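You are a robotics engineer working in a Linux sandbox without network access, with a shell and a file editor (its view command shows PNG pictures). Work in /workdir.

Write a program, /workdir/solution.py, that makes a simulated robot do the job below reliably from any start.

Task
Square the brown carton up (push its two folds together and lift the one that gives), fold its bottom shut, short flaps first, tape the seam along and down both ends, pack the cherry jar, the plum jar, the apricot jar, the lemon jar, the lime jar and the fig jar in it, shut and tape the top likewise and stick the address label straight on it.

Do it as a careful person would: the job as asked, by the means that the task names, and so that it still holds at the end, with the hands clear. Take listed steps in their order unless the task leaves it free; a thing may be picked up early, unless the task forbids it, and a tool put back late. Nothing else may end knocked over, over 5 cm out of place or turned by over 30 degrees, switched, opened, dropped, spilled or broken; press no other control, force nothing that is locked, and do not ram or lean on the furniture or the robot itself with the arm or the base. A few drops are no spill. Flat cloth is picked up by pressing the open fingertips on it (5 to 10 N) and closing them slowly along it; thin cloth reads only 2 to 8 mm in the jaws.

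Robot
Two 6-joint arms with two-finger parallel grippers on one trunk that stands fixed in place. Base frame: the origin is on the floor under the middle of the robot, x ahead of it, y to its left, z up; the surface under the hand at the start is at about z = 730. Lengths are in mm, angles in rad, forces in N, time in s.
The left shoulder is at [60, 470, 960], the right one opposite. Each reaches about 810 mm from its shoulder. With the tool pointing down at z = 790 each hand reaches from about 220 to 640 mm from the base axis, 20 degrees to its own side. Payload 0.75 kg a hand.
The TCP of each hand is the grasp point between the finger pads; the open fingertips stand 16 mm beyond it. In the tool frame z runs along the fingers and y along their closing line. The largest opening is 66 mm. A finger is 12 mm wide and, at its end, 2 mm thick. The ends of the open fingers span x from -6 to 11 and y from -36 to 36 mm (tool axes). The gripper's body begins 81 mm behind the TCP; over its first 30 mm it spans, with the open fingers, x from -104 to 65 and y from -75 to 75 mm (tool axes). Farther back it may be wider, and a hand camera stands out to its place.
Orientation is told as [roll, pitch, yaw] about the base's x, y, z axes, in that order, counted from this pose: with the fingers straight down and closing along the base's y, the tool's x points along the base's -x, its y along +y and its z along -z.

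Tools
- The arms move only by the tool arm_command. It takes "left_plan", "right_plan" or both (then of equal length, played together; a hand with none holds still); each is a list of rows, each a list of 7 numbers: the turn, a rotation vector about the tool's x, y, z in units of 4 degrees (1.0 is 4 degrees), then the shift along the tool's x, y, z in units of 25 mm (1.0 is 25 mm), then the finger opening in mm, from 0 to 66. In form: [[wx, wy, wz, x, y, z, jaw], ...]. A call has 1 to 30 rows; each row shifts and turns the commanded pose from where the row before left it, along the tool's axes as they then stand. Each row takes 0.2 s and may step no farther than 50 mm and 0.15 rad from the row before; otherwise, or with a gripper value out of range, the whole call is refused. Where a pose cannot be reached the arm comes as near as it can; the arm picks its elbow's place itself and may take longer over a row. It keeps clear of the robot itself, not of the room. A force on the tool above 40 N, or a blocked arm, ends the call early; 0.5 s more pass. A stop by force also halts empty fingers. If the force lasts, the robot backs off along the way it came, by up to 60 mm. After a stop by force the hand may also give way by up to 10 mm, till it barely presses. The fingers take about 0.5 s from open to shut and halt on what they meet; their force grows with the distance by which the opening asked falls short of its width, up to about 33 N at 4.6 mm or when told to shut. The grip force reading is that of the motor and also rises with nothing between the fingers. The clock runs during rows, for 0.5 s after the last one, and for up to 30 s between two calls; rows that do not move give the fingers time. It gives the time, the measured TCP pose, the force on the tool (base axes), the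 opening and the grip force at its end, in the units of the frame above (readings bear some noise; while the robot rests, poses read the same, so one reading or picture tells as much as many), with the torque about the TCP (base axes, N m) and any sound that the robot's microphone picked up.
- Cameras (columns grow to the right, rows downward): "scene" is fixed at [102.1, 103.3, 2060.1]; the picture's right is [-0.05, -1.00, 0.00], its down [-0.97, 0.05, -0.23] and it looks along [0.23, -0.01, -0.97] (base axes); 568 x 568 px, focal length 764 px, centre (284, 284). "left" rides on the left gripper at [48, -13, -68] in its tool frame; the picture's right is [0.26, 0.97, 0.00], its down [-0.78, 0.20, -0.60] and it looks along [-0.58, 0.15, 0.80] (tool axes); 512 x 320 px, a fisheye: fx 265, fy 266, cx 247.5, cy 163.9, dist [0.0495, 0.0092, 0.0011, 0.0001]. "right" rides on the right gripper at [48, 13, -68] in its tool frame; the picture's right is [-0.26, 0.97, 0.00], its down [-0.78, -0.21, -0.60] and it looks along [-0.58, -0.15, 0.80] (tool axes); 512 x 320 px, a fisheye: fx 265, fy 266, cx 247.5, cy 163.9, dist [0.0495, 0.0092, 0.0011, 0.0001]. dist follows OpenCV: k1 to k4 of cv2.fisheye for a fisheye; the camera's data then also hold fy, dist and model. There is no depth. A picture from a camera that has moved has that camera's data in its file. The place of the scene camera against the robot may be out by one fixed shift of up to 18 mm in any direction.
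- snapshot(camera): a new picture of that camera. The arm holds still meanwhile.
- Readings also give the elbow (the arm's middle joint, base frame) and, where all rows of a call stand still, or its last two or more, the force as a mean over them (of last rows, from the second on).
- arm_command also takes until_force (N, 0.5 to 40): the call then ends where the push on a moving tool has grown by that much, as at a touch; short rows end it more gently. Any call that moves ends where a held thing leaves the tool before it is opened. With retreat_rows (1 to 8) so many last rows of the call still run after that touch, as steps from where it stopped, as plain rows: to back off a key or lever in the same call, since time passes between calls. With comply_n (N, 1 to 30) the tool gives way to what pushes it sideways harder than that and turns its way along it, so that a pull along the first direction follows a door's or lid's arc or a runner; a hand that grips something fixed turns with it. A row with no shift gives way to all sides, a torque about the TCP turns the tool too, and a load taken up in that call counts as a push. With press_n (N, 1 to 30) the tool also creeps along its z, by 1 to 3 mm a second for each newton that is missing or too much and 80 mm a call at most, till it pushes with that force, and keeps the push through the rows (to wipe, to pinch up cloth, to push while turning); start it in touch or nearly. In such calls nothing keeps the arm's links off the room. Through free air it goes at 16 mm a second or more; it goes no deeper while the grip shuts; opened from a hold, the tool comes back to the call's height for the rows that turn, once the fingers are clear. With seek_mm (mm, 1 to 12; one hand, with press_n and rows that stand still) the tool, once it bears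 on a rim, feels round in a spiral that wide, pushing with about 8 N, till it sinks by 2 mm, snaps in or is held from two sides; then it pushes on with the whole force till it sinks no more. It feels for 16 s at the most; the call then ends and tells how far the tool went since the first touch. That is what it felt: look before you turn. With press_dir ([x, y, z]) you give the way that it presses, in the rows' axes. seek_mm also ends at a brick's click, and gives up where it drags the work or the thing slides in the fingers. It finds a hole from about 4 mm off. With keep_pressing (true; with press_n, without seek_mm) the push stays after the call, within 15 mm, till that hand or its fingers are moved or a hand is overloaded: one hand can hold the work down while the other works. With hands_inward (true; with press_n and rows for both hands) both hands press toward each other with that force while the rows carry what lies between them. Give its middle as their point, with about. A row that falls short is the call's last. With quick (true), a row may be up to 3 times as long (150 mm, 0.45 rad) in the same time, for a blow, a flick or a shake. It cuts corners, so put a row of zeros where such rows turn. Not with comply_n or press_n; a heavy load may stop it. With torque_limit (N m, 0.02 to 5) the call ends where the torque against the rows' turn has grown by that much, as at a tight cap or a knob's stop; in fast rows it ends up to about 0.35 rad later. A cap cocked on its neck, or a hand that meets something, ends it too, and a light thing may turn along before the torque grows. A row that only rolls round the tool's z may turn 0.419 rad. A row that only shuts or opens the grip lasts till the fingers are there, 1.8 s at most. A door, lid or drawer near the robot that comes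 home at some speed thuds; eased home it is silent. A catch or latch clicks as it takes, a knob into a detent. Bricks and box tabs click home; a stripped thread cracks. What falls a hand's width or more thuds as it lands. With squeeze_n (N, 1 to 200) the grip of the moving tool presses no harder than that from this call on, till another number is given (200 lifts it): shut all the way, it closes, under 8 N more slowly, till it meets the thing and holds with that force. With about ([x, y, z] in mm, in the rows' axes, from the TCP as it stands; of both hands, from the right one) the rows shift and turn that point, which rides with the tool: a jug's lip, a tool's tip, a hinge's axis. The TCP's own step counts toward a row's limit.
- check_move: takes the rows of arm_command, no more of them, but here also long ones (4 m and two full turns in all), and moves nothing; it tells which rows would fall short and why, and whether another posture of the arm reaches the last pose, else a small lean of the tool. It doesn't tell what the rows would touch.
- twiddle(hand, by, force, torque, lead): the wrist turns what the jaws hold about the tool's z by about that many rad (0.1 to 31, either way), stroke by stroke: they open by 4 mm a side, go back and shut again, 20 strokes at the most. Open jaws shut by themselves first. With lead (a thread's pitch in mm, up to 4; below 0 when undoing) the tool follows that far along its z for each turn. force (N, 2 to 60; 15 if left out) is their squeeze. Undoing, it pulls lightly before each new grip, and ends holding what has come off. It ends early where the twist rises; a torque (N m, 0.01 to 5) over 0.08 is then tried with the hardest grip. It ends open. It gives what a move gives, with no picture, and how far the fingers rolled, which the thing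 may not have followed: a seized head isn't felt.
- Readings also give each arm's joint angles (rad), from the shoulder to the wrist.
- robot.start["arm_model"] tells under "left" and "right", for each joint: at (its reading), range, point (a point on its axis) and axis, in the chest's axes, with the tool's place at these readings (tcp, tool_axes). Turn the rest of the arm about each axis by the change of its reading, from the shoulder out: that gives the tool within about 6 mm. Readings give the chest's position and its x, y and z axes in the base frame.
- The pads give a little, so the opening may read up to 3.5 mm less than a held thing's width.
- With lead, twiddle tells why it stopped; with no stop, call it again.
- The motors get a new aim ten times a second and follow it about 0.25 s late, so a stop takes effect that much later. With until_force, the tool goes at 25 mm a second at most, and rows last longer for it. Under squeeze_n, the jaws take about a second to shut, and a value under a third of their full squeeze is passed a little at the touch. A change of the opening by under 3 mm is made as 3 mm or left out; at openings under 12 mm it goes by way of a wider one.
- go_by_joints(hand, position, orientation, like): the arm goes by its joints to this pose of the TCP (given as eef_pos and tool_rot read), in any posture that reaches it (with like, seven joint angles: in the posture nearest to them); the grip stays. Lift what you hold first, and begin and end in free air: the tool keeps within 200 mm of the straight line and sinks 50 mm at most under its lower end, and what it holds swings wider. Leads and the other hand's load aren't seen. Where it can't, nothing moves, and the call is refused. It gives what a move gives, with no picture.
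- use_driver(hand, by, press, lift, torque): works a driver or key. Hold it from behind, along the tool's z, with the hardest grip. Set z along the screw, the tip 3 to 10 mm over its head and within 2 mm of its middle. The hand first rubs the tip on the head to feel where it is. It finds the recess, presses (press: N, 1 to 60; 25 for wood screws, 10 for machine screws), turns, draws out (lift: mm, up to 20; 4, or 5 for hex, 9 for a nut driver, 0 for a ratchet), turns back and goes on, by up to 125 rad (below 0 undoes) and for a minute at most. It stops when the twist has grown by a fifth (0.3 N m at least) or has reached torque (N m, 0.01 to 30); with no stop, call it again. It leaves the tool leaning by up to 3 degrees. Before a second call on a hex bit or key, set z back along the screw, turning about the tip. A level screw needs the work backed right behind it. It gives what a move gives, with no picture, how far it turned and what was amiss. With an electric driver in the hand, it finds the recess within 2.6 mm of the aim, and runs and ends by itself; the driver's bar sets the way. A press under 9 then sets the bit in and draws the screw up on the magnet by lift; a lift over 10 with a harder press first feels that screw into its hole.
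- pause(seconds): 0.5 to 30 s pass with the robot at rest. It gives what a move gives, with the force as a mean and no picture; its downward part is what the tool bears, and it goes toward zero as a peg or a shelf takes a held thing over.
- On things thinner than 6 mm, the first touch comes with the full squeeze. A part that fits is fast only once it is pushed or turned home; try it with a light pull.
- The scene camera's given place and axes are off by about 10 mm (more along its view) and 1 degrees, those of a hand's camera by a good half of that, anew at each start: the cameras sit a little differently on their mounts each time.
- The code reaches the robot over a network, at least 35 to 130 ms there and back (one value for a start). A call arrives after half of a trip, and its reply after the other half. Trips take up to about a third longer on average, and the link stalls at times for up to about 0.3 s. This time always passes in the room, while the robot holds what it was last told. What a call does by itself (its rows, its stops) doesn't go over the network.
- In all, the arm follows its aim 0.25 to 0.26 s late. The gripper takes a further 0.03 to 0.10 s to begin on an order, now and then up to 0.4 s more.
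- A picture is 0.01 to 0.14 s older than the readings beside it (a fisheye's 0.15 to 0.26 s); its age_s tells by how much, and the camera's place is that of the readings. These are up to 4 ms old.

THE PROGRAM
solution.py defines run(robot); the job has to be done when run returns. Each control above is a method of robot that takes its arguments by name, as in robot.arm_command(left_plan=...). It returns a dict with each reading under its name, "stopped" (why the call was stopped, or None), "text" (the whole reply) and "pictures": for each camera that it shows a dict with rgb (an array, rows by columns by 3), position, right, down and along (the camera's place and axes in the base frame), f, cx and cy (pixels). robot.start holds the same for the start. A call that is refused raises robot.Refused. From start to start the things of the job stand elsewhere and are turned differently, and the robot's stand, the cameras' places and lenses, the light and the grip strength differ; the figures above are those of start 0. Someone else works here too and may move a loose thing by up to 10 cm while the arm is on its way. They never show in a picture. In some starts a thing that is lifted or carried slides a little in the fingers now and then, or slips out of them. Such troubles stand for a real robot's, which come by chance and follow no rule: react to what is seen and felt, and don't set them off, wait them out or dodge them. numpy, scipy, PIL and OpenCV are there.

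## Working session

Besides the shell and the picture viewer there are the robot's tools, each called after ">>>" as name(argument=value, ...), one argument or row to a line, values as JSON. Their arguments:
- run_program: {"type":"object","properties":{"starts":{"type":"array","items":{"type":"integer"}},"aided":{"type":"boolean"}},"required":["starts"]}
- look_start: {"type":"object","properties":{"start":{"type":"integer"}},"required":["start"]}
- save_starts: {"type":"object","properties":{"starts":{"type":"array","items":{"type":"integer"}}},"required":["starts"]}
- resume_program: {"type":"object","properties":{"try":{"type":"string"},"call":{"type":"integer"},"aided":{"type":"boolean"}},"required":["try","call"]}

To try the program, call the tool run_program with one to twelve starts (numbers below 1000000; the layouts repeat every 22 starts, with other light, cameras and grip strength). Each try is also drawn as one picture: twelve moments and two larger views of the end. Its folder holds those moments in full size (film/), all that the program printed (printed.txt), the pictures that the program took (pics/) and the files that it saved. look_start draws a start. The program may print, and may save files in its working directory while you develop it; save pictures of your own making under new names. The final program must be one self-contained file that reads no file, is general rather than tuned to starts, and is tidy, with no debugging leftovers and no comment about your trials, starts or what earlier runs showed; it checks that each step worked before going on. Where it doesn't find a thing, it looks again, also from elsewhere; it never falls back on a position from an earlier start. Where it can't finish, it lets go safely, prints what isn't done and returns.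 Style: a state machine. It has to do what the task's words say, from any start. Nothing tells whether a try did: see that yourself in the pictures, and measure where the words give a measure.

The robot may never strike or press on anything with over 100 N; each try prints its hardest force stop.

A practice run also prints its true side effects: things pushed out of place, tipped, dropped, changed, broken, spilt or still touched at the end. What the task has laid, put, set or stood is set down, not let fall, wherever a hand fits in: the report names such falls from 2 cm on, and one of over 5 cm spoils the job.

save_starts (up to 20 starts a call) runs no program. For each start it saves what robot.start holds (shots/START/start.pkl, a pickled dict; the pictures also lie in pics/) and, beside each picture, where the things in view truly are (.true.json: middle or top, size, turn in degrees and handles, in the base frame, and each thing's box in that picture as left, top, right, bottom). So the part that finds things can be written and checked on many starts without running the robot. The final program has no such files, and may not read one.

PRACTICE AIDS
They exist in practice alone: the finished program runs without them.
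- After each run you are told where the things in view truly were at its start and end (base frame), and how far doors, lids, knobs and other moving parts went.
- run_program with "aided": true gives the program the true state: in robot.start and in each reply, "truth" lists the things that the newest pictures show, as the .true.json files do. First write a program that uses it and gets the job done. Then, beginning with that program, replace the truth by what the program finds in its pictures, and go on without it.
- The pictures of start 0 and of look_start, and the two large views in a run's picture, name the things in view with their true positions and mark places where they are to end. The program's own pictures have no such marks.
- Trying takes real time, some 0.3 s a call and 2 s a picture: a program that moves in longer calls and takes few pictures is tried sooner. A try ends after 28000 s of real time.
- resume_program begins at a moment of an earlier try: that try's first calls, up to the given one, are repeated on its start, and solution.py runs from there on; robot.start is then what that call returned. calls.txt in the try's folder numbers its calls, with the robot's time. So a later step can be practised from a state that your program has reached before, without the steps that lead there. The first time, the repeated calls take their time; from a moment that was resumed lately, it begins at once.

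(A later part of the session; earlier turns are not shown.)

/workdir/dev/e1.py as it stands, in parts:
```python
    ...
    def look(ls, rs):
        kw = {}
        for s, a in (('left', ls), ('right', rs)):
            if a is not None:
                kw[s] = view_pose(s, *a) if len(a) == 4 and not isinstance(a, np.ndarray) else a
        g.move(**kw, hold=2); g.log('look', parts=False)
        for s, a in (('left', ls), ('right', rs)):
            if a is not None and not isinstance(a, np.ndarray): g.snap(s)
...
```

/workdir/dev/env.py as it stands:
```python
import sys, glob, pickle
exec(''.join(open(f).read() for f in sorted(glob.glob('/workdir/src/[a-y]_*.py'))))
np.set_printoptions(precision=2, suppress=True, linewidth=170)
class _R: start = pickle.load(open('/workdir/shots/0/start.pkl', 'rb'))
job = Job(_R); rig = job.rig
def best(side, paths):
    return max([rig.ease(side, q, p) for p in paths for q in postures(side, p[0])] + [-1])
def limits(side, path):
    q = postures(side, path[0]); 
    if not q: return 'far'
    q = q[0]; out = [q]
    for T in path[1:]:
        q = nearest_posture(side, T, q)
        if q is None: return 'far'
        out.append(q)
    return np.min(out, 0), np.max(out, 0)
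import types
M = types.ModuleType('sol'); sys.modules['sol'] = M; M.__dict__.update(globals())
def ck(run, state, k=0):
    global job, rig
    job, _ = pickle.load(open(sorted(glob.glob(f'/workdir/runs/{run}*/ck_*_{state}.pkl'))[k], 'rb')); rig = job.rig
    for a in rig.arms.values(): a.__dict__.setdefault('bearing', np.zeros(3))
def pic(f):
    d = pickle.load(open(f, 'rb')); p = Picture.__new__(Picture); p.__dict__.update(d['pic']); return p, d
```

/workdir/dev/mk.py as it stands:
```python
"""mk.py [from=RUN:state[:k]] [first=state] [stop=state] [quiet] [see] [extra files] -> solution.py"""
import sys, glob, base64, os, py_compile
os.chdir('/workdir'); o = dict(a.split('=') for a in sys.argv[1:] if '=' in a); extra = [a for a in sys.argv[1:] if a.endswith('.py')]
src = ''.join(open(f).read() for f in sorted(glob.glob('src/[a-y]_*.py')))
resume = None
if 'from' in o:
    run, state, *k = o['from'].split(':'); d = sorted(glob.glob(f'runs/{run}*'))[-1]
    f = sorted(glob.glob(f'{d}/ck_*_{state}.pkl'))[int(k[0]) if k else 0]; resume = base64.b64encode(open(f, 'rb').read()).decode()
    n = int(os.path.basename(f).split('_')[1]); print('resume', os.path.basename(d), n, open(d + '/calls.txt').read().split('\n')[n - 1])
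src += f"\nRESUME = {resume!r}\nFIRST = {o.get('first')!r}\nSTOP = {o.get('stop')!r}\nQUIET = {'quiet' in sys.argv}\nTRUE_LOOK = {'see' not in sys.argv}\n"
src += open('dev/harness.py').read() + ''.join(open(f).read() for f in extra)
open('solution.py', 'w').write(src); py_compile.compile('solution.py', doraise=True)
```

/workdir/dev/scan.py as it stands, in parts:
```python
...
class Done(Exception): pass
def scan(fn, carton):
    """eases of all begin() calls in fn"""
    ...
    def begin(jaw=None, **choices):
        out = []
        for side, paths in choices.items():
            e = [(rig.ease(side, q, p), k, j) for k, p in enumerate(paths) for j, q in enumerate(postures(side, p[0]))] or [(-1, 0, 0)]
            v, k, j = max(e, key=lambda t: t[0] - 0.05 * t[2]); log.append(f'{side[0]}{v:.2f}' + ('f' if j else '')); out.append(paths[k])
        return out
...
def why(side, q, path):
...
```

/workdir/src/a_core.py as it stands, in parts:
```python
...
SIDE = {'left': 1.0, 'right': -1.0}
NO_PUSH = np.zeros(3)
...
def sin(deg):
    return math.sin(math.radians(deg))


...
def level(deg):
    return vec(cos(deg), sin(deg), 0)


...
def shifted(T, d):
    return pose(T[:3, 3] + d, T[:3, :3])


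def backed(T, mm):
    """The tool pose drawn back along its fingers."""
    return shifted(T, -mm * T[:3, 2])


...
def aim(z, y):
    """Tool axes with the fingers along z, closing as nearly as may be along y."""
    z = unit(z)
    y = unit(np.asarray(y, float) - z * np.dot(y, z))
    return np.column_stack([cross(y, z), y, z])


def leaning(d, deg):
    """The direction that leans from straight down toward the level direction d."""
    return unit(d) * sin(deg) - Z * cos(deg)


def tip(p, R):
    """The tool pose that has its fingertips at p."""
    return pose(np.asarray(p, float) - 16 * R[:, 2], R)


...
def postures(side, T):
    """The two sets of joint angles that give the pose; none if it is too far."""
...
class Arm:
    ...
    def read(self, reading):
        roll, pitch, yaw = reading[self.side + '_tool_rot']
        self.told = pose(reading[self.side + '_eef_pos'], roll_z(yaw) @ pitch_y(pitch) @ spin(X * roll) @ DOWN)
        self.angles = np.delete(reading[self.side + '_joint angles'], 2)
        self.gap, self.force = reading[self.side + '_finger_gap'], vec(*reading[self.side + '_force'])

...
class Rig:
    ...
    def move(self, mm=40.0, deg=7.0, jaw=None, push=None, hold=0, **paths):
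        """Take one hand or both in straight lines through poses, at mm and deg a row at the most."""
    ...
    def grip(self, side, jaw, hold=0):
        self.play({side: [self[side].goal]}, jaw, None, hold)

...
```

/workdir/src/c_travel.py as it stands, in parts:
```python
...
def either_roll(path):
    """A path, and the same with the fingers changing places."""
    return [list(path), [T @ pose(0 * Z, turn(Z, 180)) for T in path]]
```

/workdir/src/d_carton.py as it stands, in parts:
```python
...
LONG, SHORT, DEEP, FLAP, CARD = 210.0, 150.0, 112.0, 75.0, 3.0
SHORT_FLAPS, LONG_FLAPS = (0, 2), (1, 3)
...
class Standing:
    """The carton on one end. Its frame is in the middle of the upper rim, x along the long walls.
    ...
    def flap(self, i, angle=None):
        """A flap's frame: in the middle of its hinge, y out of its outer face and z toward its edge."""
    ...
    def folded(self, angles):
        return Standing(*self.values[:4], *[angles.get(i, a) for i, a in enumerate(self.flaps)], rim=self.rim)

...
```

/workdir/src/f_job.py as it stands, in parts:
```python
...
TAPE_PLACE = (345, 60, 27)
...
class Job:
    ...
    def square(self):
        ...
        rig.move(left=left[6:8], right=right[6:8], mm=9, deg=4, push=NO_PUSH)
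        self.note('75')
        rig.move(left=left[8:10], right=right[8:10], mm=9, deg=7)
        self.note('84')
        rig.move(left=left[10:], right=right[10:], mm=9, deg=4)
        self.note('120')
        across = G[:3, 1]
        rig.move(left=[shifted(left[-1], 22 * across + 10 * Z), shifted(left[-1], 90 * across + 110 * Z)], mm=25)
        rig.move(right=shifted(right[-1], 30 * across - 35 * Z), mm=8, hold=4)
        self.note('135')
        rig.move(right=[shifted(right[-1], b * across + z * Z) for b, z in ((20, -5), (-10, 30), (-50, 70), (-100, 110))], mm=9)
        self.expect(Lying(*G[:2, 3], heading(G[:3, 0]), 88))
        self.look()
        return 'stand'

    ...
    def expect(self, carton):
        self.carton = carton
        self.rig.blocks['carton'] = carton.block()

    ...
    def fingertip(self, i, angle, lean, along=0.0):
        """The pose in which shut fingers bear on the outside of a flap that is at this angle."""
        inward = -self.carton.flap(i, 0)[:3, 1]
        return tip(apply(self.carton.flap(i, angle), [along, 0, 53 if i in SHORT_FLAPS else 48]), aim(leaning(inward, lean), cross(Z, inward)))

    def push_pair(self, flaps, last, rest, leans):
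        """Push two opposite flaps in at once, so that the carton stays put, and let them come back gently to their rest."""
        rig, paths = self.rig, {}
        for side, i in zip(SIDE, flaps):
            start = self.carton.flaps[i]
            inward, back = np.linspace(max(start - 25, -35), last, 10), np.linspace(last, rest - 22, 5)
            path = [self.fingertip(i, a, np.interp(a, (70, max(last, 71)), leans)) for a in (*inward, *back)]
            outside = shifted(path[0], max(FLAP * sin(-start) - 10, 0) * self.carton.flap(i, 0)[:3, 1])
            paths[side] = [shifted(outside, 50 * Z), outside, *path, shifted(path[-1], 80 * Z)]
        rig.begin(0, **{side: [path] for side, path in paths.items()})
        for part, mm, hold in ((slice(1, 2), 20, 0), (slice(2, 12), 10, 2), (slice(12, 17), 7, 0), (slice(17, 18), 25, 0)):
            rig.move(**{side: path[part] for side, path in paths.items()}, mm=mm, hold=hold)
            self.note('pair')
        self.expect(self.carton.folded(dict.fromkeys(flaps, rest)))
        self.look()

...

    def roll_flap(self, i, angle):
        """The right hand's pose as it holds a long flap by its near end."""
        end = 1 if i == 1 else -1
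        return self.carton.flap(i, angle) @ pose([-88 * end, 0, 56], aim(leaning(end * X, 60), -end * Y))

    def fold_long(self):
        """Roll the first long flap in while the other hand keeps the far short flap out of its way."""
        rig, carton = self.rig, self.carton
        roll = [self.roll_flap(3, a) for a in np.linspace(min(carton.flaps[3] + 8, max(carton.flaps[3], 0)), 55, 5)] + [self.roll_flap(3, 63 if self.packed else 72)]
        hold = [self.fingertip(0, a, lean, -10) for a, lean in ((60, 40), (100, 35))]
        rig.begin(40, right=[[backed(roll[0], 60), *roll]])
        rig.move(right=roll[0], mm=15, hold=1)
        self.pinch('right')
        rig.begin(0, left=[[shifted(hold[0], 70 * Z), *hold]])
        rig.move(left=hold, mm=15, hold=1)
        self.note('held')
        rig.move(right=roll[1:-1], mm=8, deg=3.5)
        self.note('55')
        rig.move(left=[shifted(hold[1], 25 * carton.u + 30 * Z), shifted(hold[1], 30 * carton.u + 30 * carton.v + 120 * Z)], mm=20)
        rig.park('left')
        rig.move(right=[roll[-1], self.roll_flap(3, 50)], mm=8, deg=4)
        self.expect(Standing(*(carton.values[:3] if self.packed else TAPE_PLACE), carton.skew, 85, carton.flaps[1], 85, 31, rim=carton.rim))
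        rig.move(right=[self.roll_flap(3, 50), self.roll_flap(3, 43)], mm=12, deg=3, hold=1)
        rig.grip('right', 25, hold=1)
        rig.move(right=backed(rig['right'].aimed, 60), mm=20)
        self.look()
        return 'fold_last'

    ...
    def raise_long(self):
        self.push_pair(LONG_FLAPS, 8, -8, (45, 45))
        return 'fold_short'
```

```bash
cd /workdir; python3 - <<'E'
p='src/f_job.py'; s=open(p).read()
a=s.index("    def push_pair(self"); b=s.index("    def roll_flap(self")
s=s[:a]+'''    def push_path(self, i, start, last, rest, leans, along=0.0):
        """A fingertip's way as it comes down outside a flap, pushes it in, lets it come back gently and leaves it."""
        inward, back = np.linspace(max(start - 25, -35), last, 10), np.linspace(last, rest - 22, 5)
        path = [self.fingertip(i, a, np.interp(a, (70, max(last, 71)), leans), along) for a in (*inward, *back)]
        outside = shifted(path[0], max(FLAP * sin(-start) - 10, 0) * self.carton.flap(i, 0)[:3, 1])
        return [shifted(outside, 50 * Z), outside, *path, shifted(path[-1], 80 * Z)]

    def push_pair(self, flaps, last, rest, leans, hold=15):
        """Push two opposite flaps in at once, so that the carton stays put."""
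        rig = self.rig
        left, right = rig.begin(0, **{side: [self.push_path(i, self.carton.flaps[i], last, rest, leans)] for side, i in zip(SIDE, flaps)})
        for part, mm, rows in ((slice(1, 2), 20, 0), (slice(2, 12), 10, hold), (slice(12, 17), 7, 0), (slice(17, 18), 25, 0)):
            rig.move(left=left[part], right=right[part], mm=mm, hold=rows)
            self.note('pair')
        self.expect(self.carton.folded(dict.fromkeys(flaps, rest)))
        self.look()

    def fold_short(self):
        """Bend the short flaps as far as they go, so that they stay nearly level."""
        self.push_pair(SHORT_FLAPS, *((134, 78) if self.packed else (150, 82)), (45, 30))
        return 'fold_over' if self.packed else 'fold_long'

    def fold_over(self):
        """Fold the top's long flaps over the short ones, which the jars keep from being bent far enough to stay level.

        The right hand takes the first long flap loosely and so deep that its inner fingertip holds the near short flap down.
        """
        rig, carton = self.rig, self.carton
        roll = [carton.flap(1, a) @ tip([-45, 0, 6], aim(leaning(X, 55), Y)) for a in np.linspace(carton.flaps[1] / 2, 68, 9)]
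        hold = [self.fingertip(0, a, lean, 10) for a, lean in ((55, 40), (100, 35))]
        roll, = rig.begin(40, right=either_roll([shifted(backed(roll[0], 70), 12 * Z), shifted(roll[0], 20 * Z), *roll, backed(roll[-1], 90)]))
        rig.move(right=roll[1:3], mm=12, hold=1)
        rig.grip('right', 16, hold=1)
        self.note('caged')
        rig.begin(0, left=[[shifted(hold[0], 70 * Z), *hold]])
        rig.move(left=hold, mm=15, hold=1)
        self.note('held')
        rig.move(right=roll[3:6], mm=8, deg=3.5)
        self.note('25')
        rig.move(right=roll[6:9], mm=8, deg=3.5)
        self.note('50')
        rig.move(left=[shifted(hold[1], 25 * carton.u + 30 * Z), shifted(hold[1], 30 * carton.u + 130 * Z)], mm=20)
        rig.move(right=roll[9:-1], mm=8, deg=3.5)
        first = self.push_path(1, 62, 94, 51, (45, 45), 30)
        rig.begin(left=[first])
        rig.move(left=first[1:6], mm=15)
        self.note('taken')
        rig.move(right=roll[-1], mm=15)
        rig.move(left=first[6:12], mm=8)
        rig.move(left=[first[11]] * 2, push=-14 * Z)
        self.note('pinned')
        second, = rig.begin(0, right=[self.push_path(3, carton.flaps[3], 98, 51, (45, 50))])
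        rig.move(right=second[1], mm=20)
        rig.move(right=second[2:12], mm=10, hold=10)
        self.note('both')
        rig.move(left=first[12:17], right=second[12:17], mm=7, push=NO_PUSH)
        rig.move(left=first[17], right=second[17], mm=25)
        self.expect(carton.folded({0: 87, 1: 51, 2: 87, 3: 51}))
        self.look()
        return 'fetch_gun'

'''+s[b:]
s=s.replace("self.push_pair(LONG_FLAPS, 8, -8, (45, 45))","self.push_pair(LONG_FLAPS, 8, -8, (45, 45), hold=2)")
s=s.replace("np.linspace(min(carton.flaps[3] + 8, max(carton.flaps[3], 0)), 55, 5)] + [self.roll_flap(3, 63 if self.packed else 72)]","np.linspace(carton.flaps[3], 55, 5)] + [self.roll_flap(3, 72)]")
s=s.replace("self.expect(Standing(*(carton.values[:3] if self.packed else TAPE_PLACE), carton.skew, 85,","self.expect(Standing(*TAPE_PLACE, carton.skew, 85,")
s=s.replace("aim(leaning(end * X, 60), -end * Y))","aim(leaning(end * X, 65), -end * Y))")
s=s.replace("right=shifted(right[-1], 30 * across - 35 * Z), mm=8, hold=4)","right=shifted(right[-1], 30 * across - 35 * Z), mm=8, hold=15)")
open(p,'w').write(s)
E
cat > dev/g8.py <<'E'
exec(open('/workdir/dev/scan.py').read())
job.packed={'a':1}
for place in ((344,2,44),(354,7,42),(338,-2,47),(355,12,40)):
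    S=lambda *f: Standing(*place,0,*f,rim=845)
    print(place,' over',scan(job.fold_over,S(75,-5,75,-5)))
    for lean in (60,55,50):
        roll = [job.carton.flap(1, a) @ tip([-45, 0, 6], aim(leaning(X, lean), Y)) for a in np.linspace(-3, 68, 9)]
        print('   ',lean,[[why('right',q,P) for q in postures('right',P[0])] for P in either_roll([backed(roll[0],70),*roll,backed(roll[-1],90)])], roll[0][2,0].round(1))
E
timeout 200 python3 dev/g8.py
```

```text
(344, 2, 44)  over r0.17f l0.35 l0.25 r0.35
    60 [['q3=-0.28 q5=-1.37 stand=0.08', 'stand=0.08'], ['q3=-0.28 stand=-0.18', 'q5=-1.37 stand=-0.18']] -0.9
    55 [['q3=-0.48 q5=-1.45 stand=0.17', 'stand=0.17'], ['q3=-0.48 stand=-0.10', 'q5=-1.45 stand=-0.10']] -0.8
    50 [['q3=-0.68 q5=-1.54 stand=0.26', 'stand=0.26'], ['q3=-0.68 stand=-0.06', 'q5=-1.54 stand=-0.06']] -0.8
(354, 7, 42)  over r0.22f l0.32 l0.14 r0.35
    60 [['q3=-0.22 q5=-1.36 stand=0.12', 'stand=0.12'], ['q3=-0.22 stand=-0.18', 'q5=-1.36 stand=-0.18']] -0.9
    55 [['q3=-0.42 q5=-1.44 stand=0.22', 'stand=0.22'], ['q3=-0.42 stand=-0.10', 'q5=-1.44 stand=-0.10']] -0.8
    50 [['q3=-0.63 q5=-1.54', ''], ['q3=-0.63 stand=-0.05', 'q5=-1.54 stand=-0.05']] -0.8
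(338, -2, 47)  over r0.16f l0.35 l0.35 r0.35
    60 [['q3=-0.39 q5=-1.40 stand=0.08', 'stand=0.08'], ['q3=-0.39 stand=-0.18', 'q5=-1.40 stand=-0.18']] -0.9
    55 [['q3=-0.59 q5=-1.47 stand=0.16', 'stand=0.16'], ['q3=-0.59 stand=-0.10', 'q5=-1.47 stand=-0.10']] -0.8
    50 [['q3=-0.79 q5=-1.57 stand=0.24', 'stand=0.24'], ['q3=-0.79 stand=-0.06', 'q5=-1.57 stand=-0.06']] -0.8
(355, 12, 40)  over r0.20f l0.31 l0.05 r0.35
    60 [['q3=-0.13 q5=-1.34 stand=0.11', 'stand=0.11'], ['q3=-0.13 stand=-0.18', 'q5=-1.34 stand=-0.18']] -0.9
    55 [['q3=-0.33 q5=-1.42 stand=0.20', 'stand=0.20'], ['q3=-0.33 stand=-0.10', 'q5=-1.42 stand=-0.10']] -0.8
    50 [['q3=-0.54 q5=-1.52', ''], ['q3=-0.54 stand=-0.05', 'q5=-1.52 stand=-0.05']] -0.8
```

```bash
cd /workdir; sed -i 's/tip(\[-45, 0, 6\], aim(leaning(X, 55), Y))/tip([-46, 0, 7], aim(leaning(X, 53), Y))/' src/f_job.py; python3 dev/mk.py from=082:fold_short stop=fetch_label
```

```text
resume 082_start0 589 589 1012.3 s snapshot
```

>>> resume_program(
  try="082_start0",
  call=589,
  aided=true,
)

```text
start 0: the program ran to its end; ended at 1086 s after 37 calls; force stops 1, the hardest at 40 N; side effects: pc carton front top is still touched; pc carton left top is still touched; pc carton back top is still touched; picture: runs/083_start0/film.png
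truly, at the start (base frame, mm): cherry jar middle [352.0, -91.0, 753.0], turned 42.0 degrees; brown carton inside top [357.0, 255.0, 808.0], turned -90.0 degrees; plum jar middle [296.0, -181.0, 753.0], turned 144.0 degrees; apricot jar middle [512.0, -121.0, 753.0], turned -179.0 degrees; lemon jar middle [577.0, 97.0, 753.0], turned -28.0 degrees; lime jar middle [504.0, -38.0, 753.0], turned -81.0 degrees; fig jar middle [438.0, -191.0, 753.0], turned 176.0 degrees; address label middle [624.0, -114.0, 805.0], turned -76.0 degrees; brown carton back wall middle [406.0, 105.0, 741.0], turned to 178.0 degrees (shut 90.0, open 0.0); brown carton back bottom flap middle [312.0, 105.0, 741.0], turned to 0.0 degrees (shut 90.0, open 0.0); brown carton right wall middle [406.0, 75.0, 734.0], turned to 2.0 degrees (shut 90.0, open 0.0); brown carton right bottom flap middle [316.0, 75.0, 734.0], turned to -0.0 degrees (shut 90.0, open 0.0); brown carton back top flap middle [500.0, 105.0, 741.0], turned to 0.0 degrees (shut 90.0, open 0.0); brown carton left wall middle [407.0, 285.0, 738.0], turned to 2.0 degrees (shut 90.0, open 0.0); brown carton front bottom flap middle [313.0, 255.0, 732.0], turned to 0.0 degrees (shut 90.0, open 0.0); brown carton left bottom flap middle [317.0, 285.0, 738.0], turned to 0.0 degrees (shut 90.0, open 0.0)
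truly, at the end (base frame, mm): brown carton middle [266.0, -11.0, 796.0], turned 45.0 degrees; plum jar middle [334.0, -80.0, 763.0], turned -28.0 degrees; address label middle [624.0, -114.0, 805.0], turned -76.0 degrees; brown carton left top flap middle [274.0, -112.0, 849.0], turned to 90.7 degrees (shut 90.0, open 0.0); brown carton front top flap middle [294.0, -33.0, 868.0], turned to 63.0 degrees (shut 90.0, open 0.0); brown carton right top flap middle [372.0, -16.0, 843.0], turned to 87.8 degrees (shut 90.0, open 0.0); brown carton left wall middle [245.0, -141.0, 800.0], turned to 89.7 degrees (shut 90.0, open 0.0); brown carton right bottom flap middle [366.0, -18.0, 739.0], turned to 89.7 degrees (shut 90.0, open 0.0); brown carton back wall middle [374.0, -120.0, 793.0], turned to 90.3 degrees (shut 90.0, open 0.0); brown carton back top flap middle [393.0, -131.0, 881.0], turned to -31.1 degrees (shut 90.0, open 0.0); brown carton back bottom flap middle [345.0, -94.0, 738.0], turned to 90.0 degrees (shut 90.0, open 0.0); growing cup middle [295.0, -335.0, 752.0], turned -90.0 degrees; growing cup middle [385.0, -335.0, 752.0], turned -90.0 degrees; label feeder middle [649.0, -108.0, 767.0], turned -76.0 degrees; growing cup middle [475.0, -335.0, 752.0], turned -90.0 degrees
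truly, parts that move: brown carton back wall turns from 90 (shut) to 0 (open) degrees: 178 at the start, 90.2 to 178 on the way, 90.3 at the end; brown carton back bottom flap turns from 90 (shut) to 0 (open) degrees: 0 at the start, 0 to 90 on the way, 90 at the end; brown carton right wall turns from 90 (shut) to 0 (open) degrees: 2 at the start, 2 to 89.8 on the way, 89.7 at the end; brown carton right bottom flap turns from 90 (shut) to 0 (open) degrees: -0 at the start, -0 to 89.7 on the way, 89.7 at the end; brown carton back top flap turns from 90 (shut) to 0 (open) degrees: 0 at the start, -42.3 to 5.5 on the way, -31.1 at the end; brown carton left wall turns from 90 (shut) to 0 (open) degrees: 2 at the start, 2 to 89.8 on the way, 89.7 at the end; brown carton front bottom flap turns from 90 (shut) to 0 (open) degrees: 0 at the start, 0 to 90.1 on the way, 90 at the end; brown carton left bottom flap turns from 90 (shut) to 0 (open) degrees: 0 at the start, 0 to 89.7 on the way, 89.7 at the end
fold_short @589
  [1021] pair L e[2,-1,1] 0d F[4,-2,2] g0 R e[4,-3,0] 1d F[0,1,2] g0 S[344,-4,42,0,-43,-2,-46,-11] t[-0.0,-0.0,843.42]
  [1030] pair L e[-3,-4,4] 1d F[0,-2,3] g0 R e[14,5,12] 3d F[3,2,5] g0 S[355,8,42,0,127,-2,136,-11] t[-0.0,-0.0,843.39]
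  [1033] pair L e[2,-1,-2] 1d F[0,0,-4] g0 R e[4,-3,1] 1d F[2,5,-2] g0 S[355,8,42,0,73,-2,79,-11] t[-0.0,0.0,843.11]
  [1035] pair L e[2,0,-2] 1d F[-2,0,-3] g0 R e[3,0,4] 1d F[0,-1,-3] g0 S[355,8,42,0,73,-2,79,-11] t[-0.0,0.0,843.11]
  [1039] look S[355,8,42,0,78,-2,78,-11] t[-0.0,-0.0,843.33]
fold_over @600
  [1051] caged R e[1,-2,-5] 0d F[0,-1,3] g16 S[354,8,42,0,73,-2,92,-11] t[-0.0,0.0,843.33]
  [1060] held L e[1,0,6] 1d F[2,-1,4] g0 R e[2,-2,-7] 1d F[0,-1,2] g16 S[355,8,42,0,102,-2,94,-11] t[-0.0,0.0,843.19]
  [1063] 25 L e[0,0,5] 1d F[0,-3,4] g0 R e[-4,-1,-2] 1d F[-1,5,-2] g15 S[357,8,45,0,104,10,92,-11] t[-0.0,0.0,843.18]
  [1066] 50 L e[5,4,3] 1d F[3,1,4] g0 R e[-2,1,6] 0d F[-5,-6,26] g15 S[356,15,48,0,106,33,105,-19] t[-0.01,0.0,843.46]
  [1079] taken L e[5,-2,26] 3d F[-16,23,23] g0 R e[8,-1,13] 5d F[-1,-5,24] g14 S[368,15,43,0,88,58,118,-23] t[-0.2,-0.01,862.11]
  [1084] pinned L e[0,-14,32] 4d F[-13,9,33] g0 R e[7,-8,-6] 4d F[9,7,-6] g15 S[337,-66,52,0,87,49,107,-21] t[-0.0,-0.0,843.19]
  note: ['stopped in row 4 (right hand): the force on the tool passed its limit at 40 N (the readings are from after the stop); the commanded pose is now the me']
TROUBLE a move was cut short: stopped in row 4 (right hand): the force on the tool passed its limit at 40 N (the readings are from after the stop); the commanded pose is now the measured one [1358, 802, 1767, 797, 781, 428]
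  [1086] at L e[4,-10,26] 3d F[0,0,1] g0 R e[0,-1,1] 0d F[-2,2,1] g4 S[321,-62,45,0,88,63,91,-31] t[0.06,-0.02,850.0]
```

```bash
cd /workdir; ls runs/083_start0/film; python3 - <<'E'
import cv2,glob,numpy as np
fs=sorted(glob.glob('/workdir/runs/083_start0/film/*'))
ims=[cv2.imread(f) for f in fs]
print([i.shape for i in ims])
sel=[cv2.resize(i[170:470,220:520],(500,500),interpolation=cv2.INTER_CUBIC) for i in ims if i.shape[0]==568][-6:]
cv2.imwrite('/workdir/v/a.png',np.vstack([np.hstack(sel[:3]),np.hstack(sel[3:6])]))
E
```

```text
00_991s.png
01_991s.png
02_1012s.png
03_1012s.png
04_1012s.png
05_1039s.png
06_1039s.png
07_1086s.png
08_1086s.png
09_1086s.png
10_1086s.png
11_1086s.png
[(400, 640, 3), (400, 640, 3), (400, 640, 3), (400, 640, 3), (400, 640, 3), (400, 640, 3), (400, 640, 3), (400, 640, 3), (400, 640, 3), (400, 640, 3), (400, 640, 3), (400, 640, 3)]Traceback (most recent call last):
  File "<stdin>", line 6, in <module>
    return _nx.concatenate(arrs, 1, dtype=dtype, casting=casting)
           ~~~~~~~~~~~~~~~^^^^^^^^^^^^^^^^^^^^^^^^^^^^^^^^^^^^^^^
ValueError: need at least one array to concatenate
```

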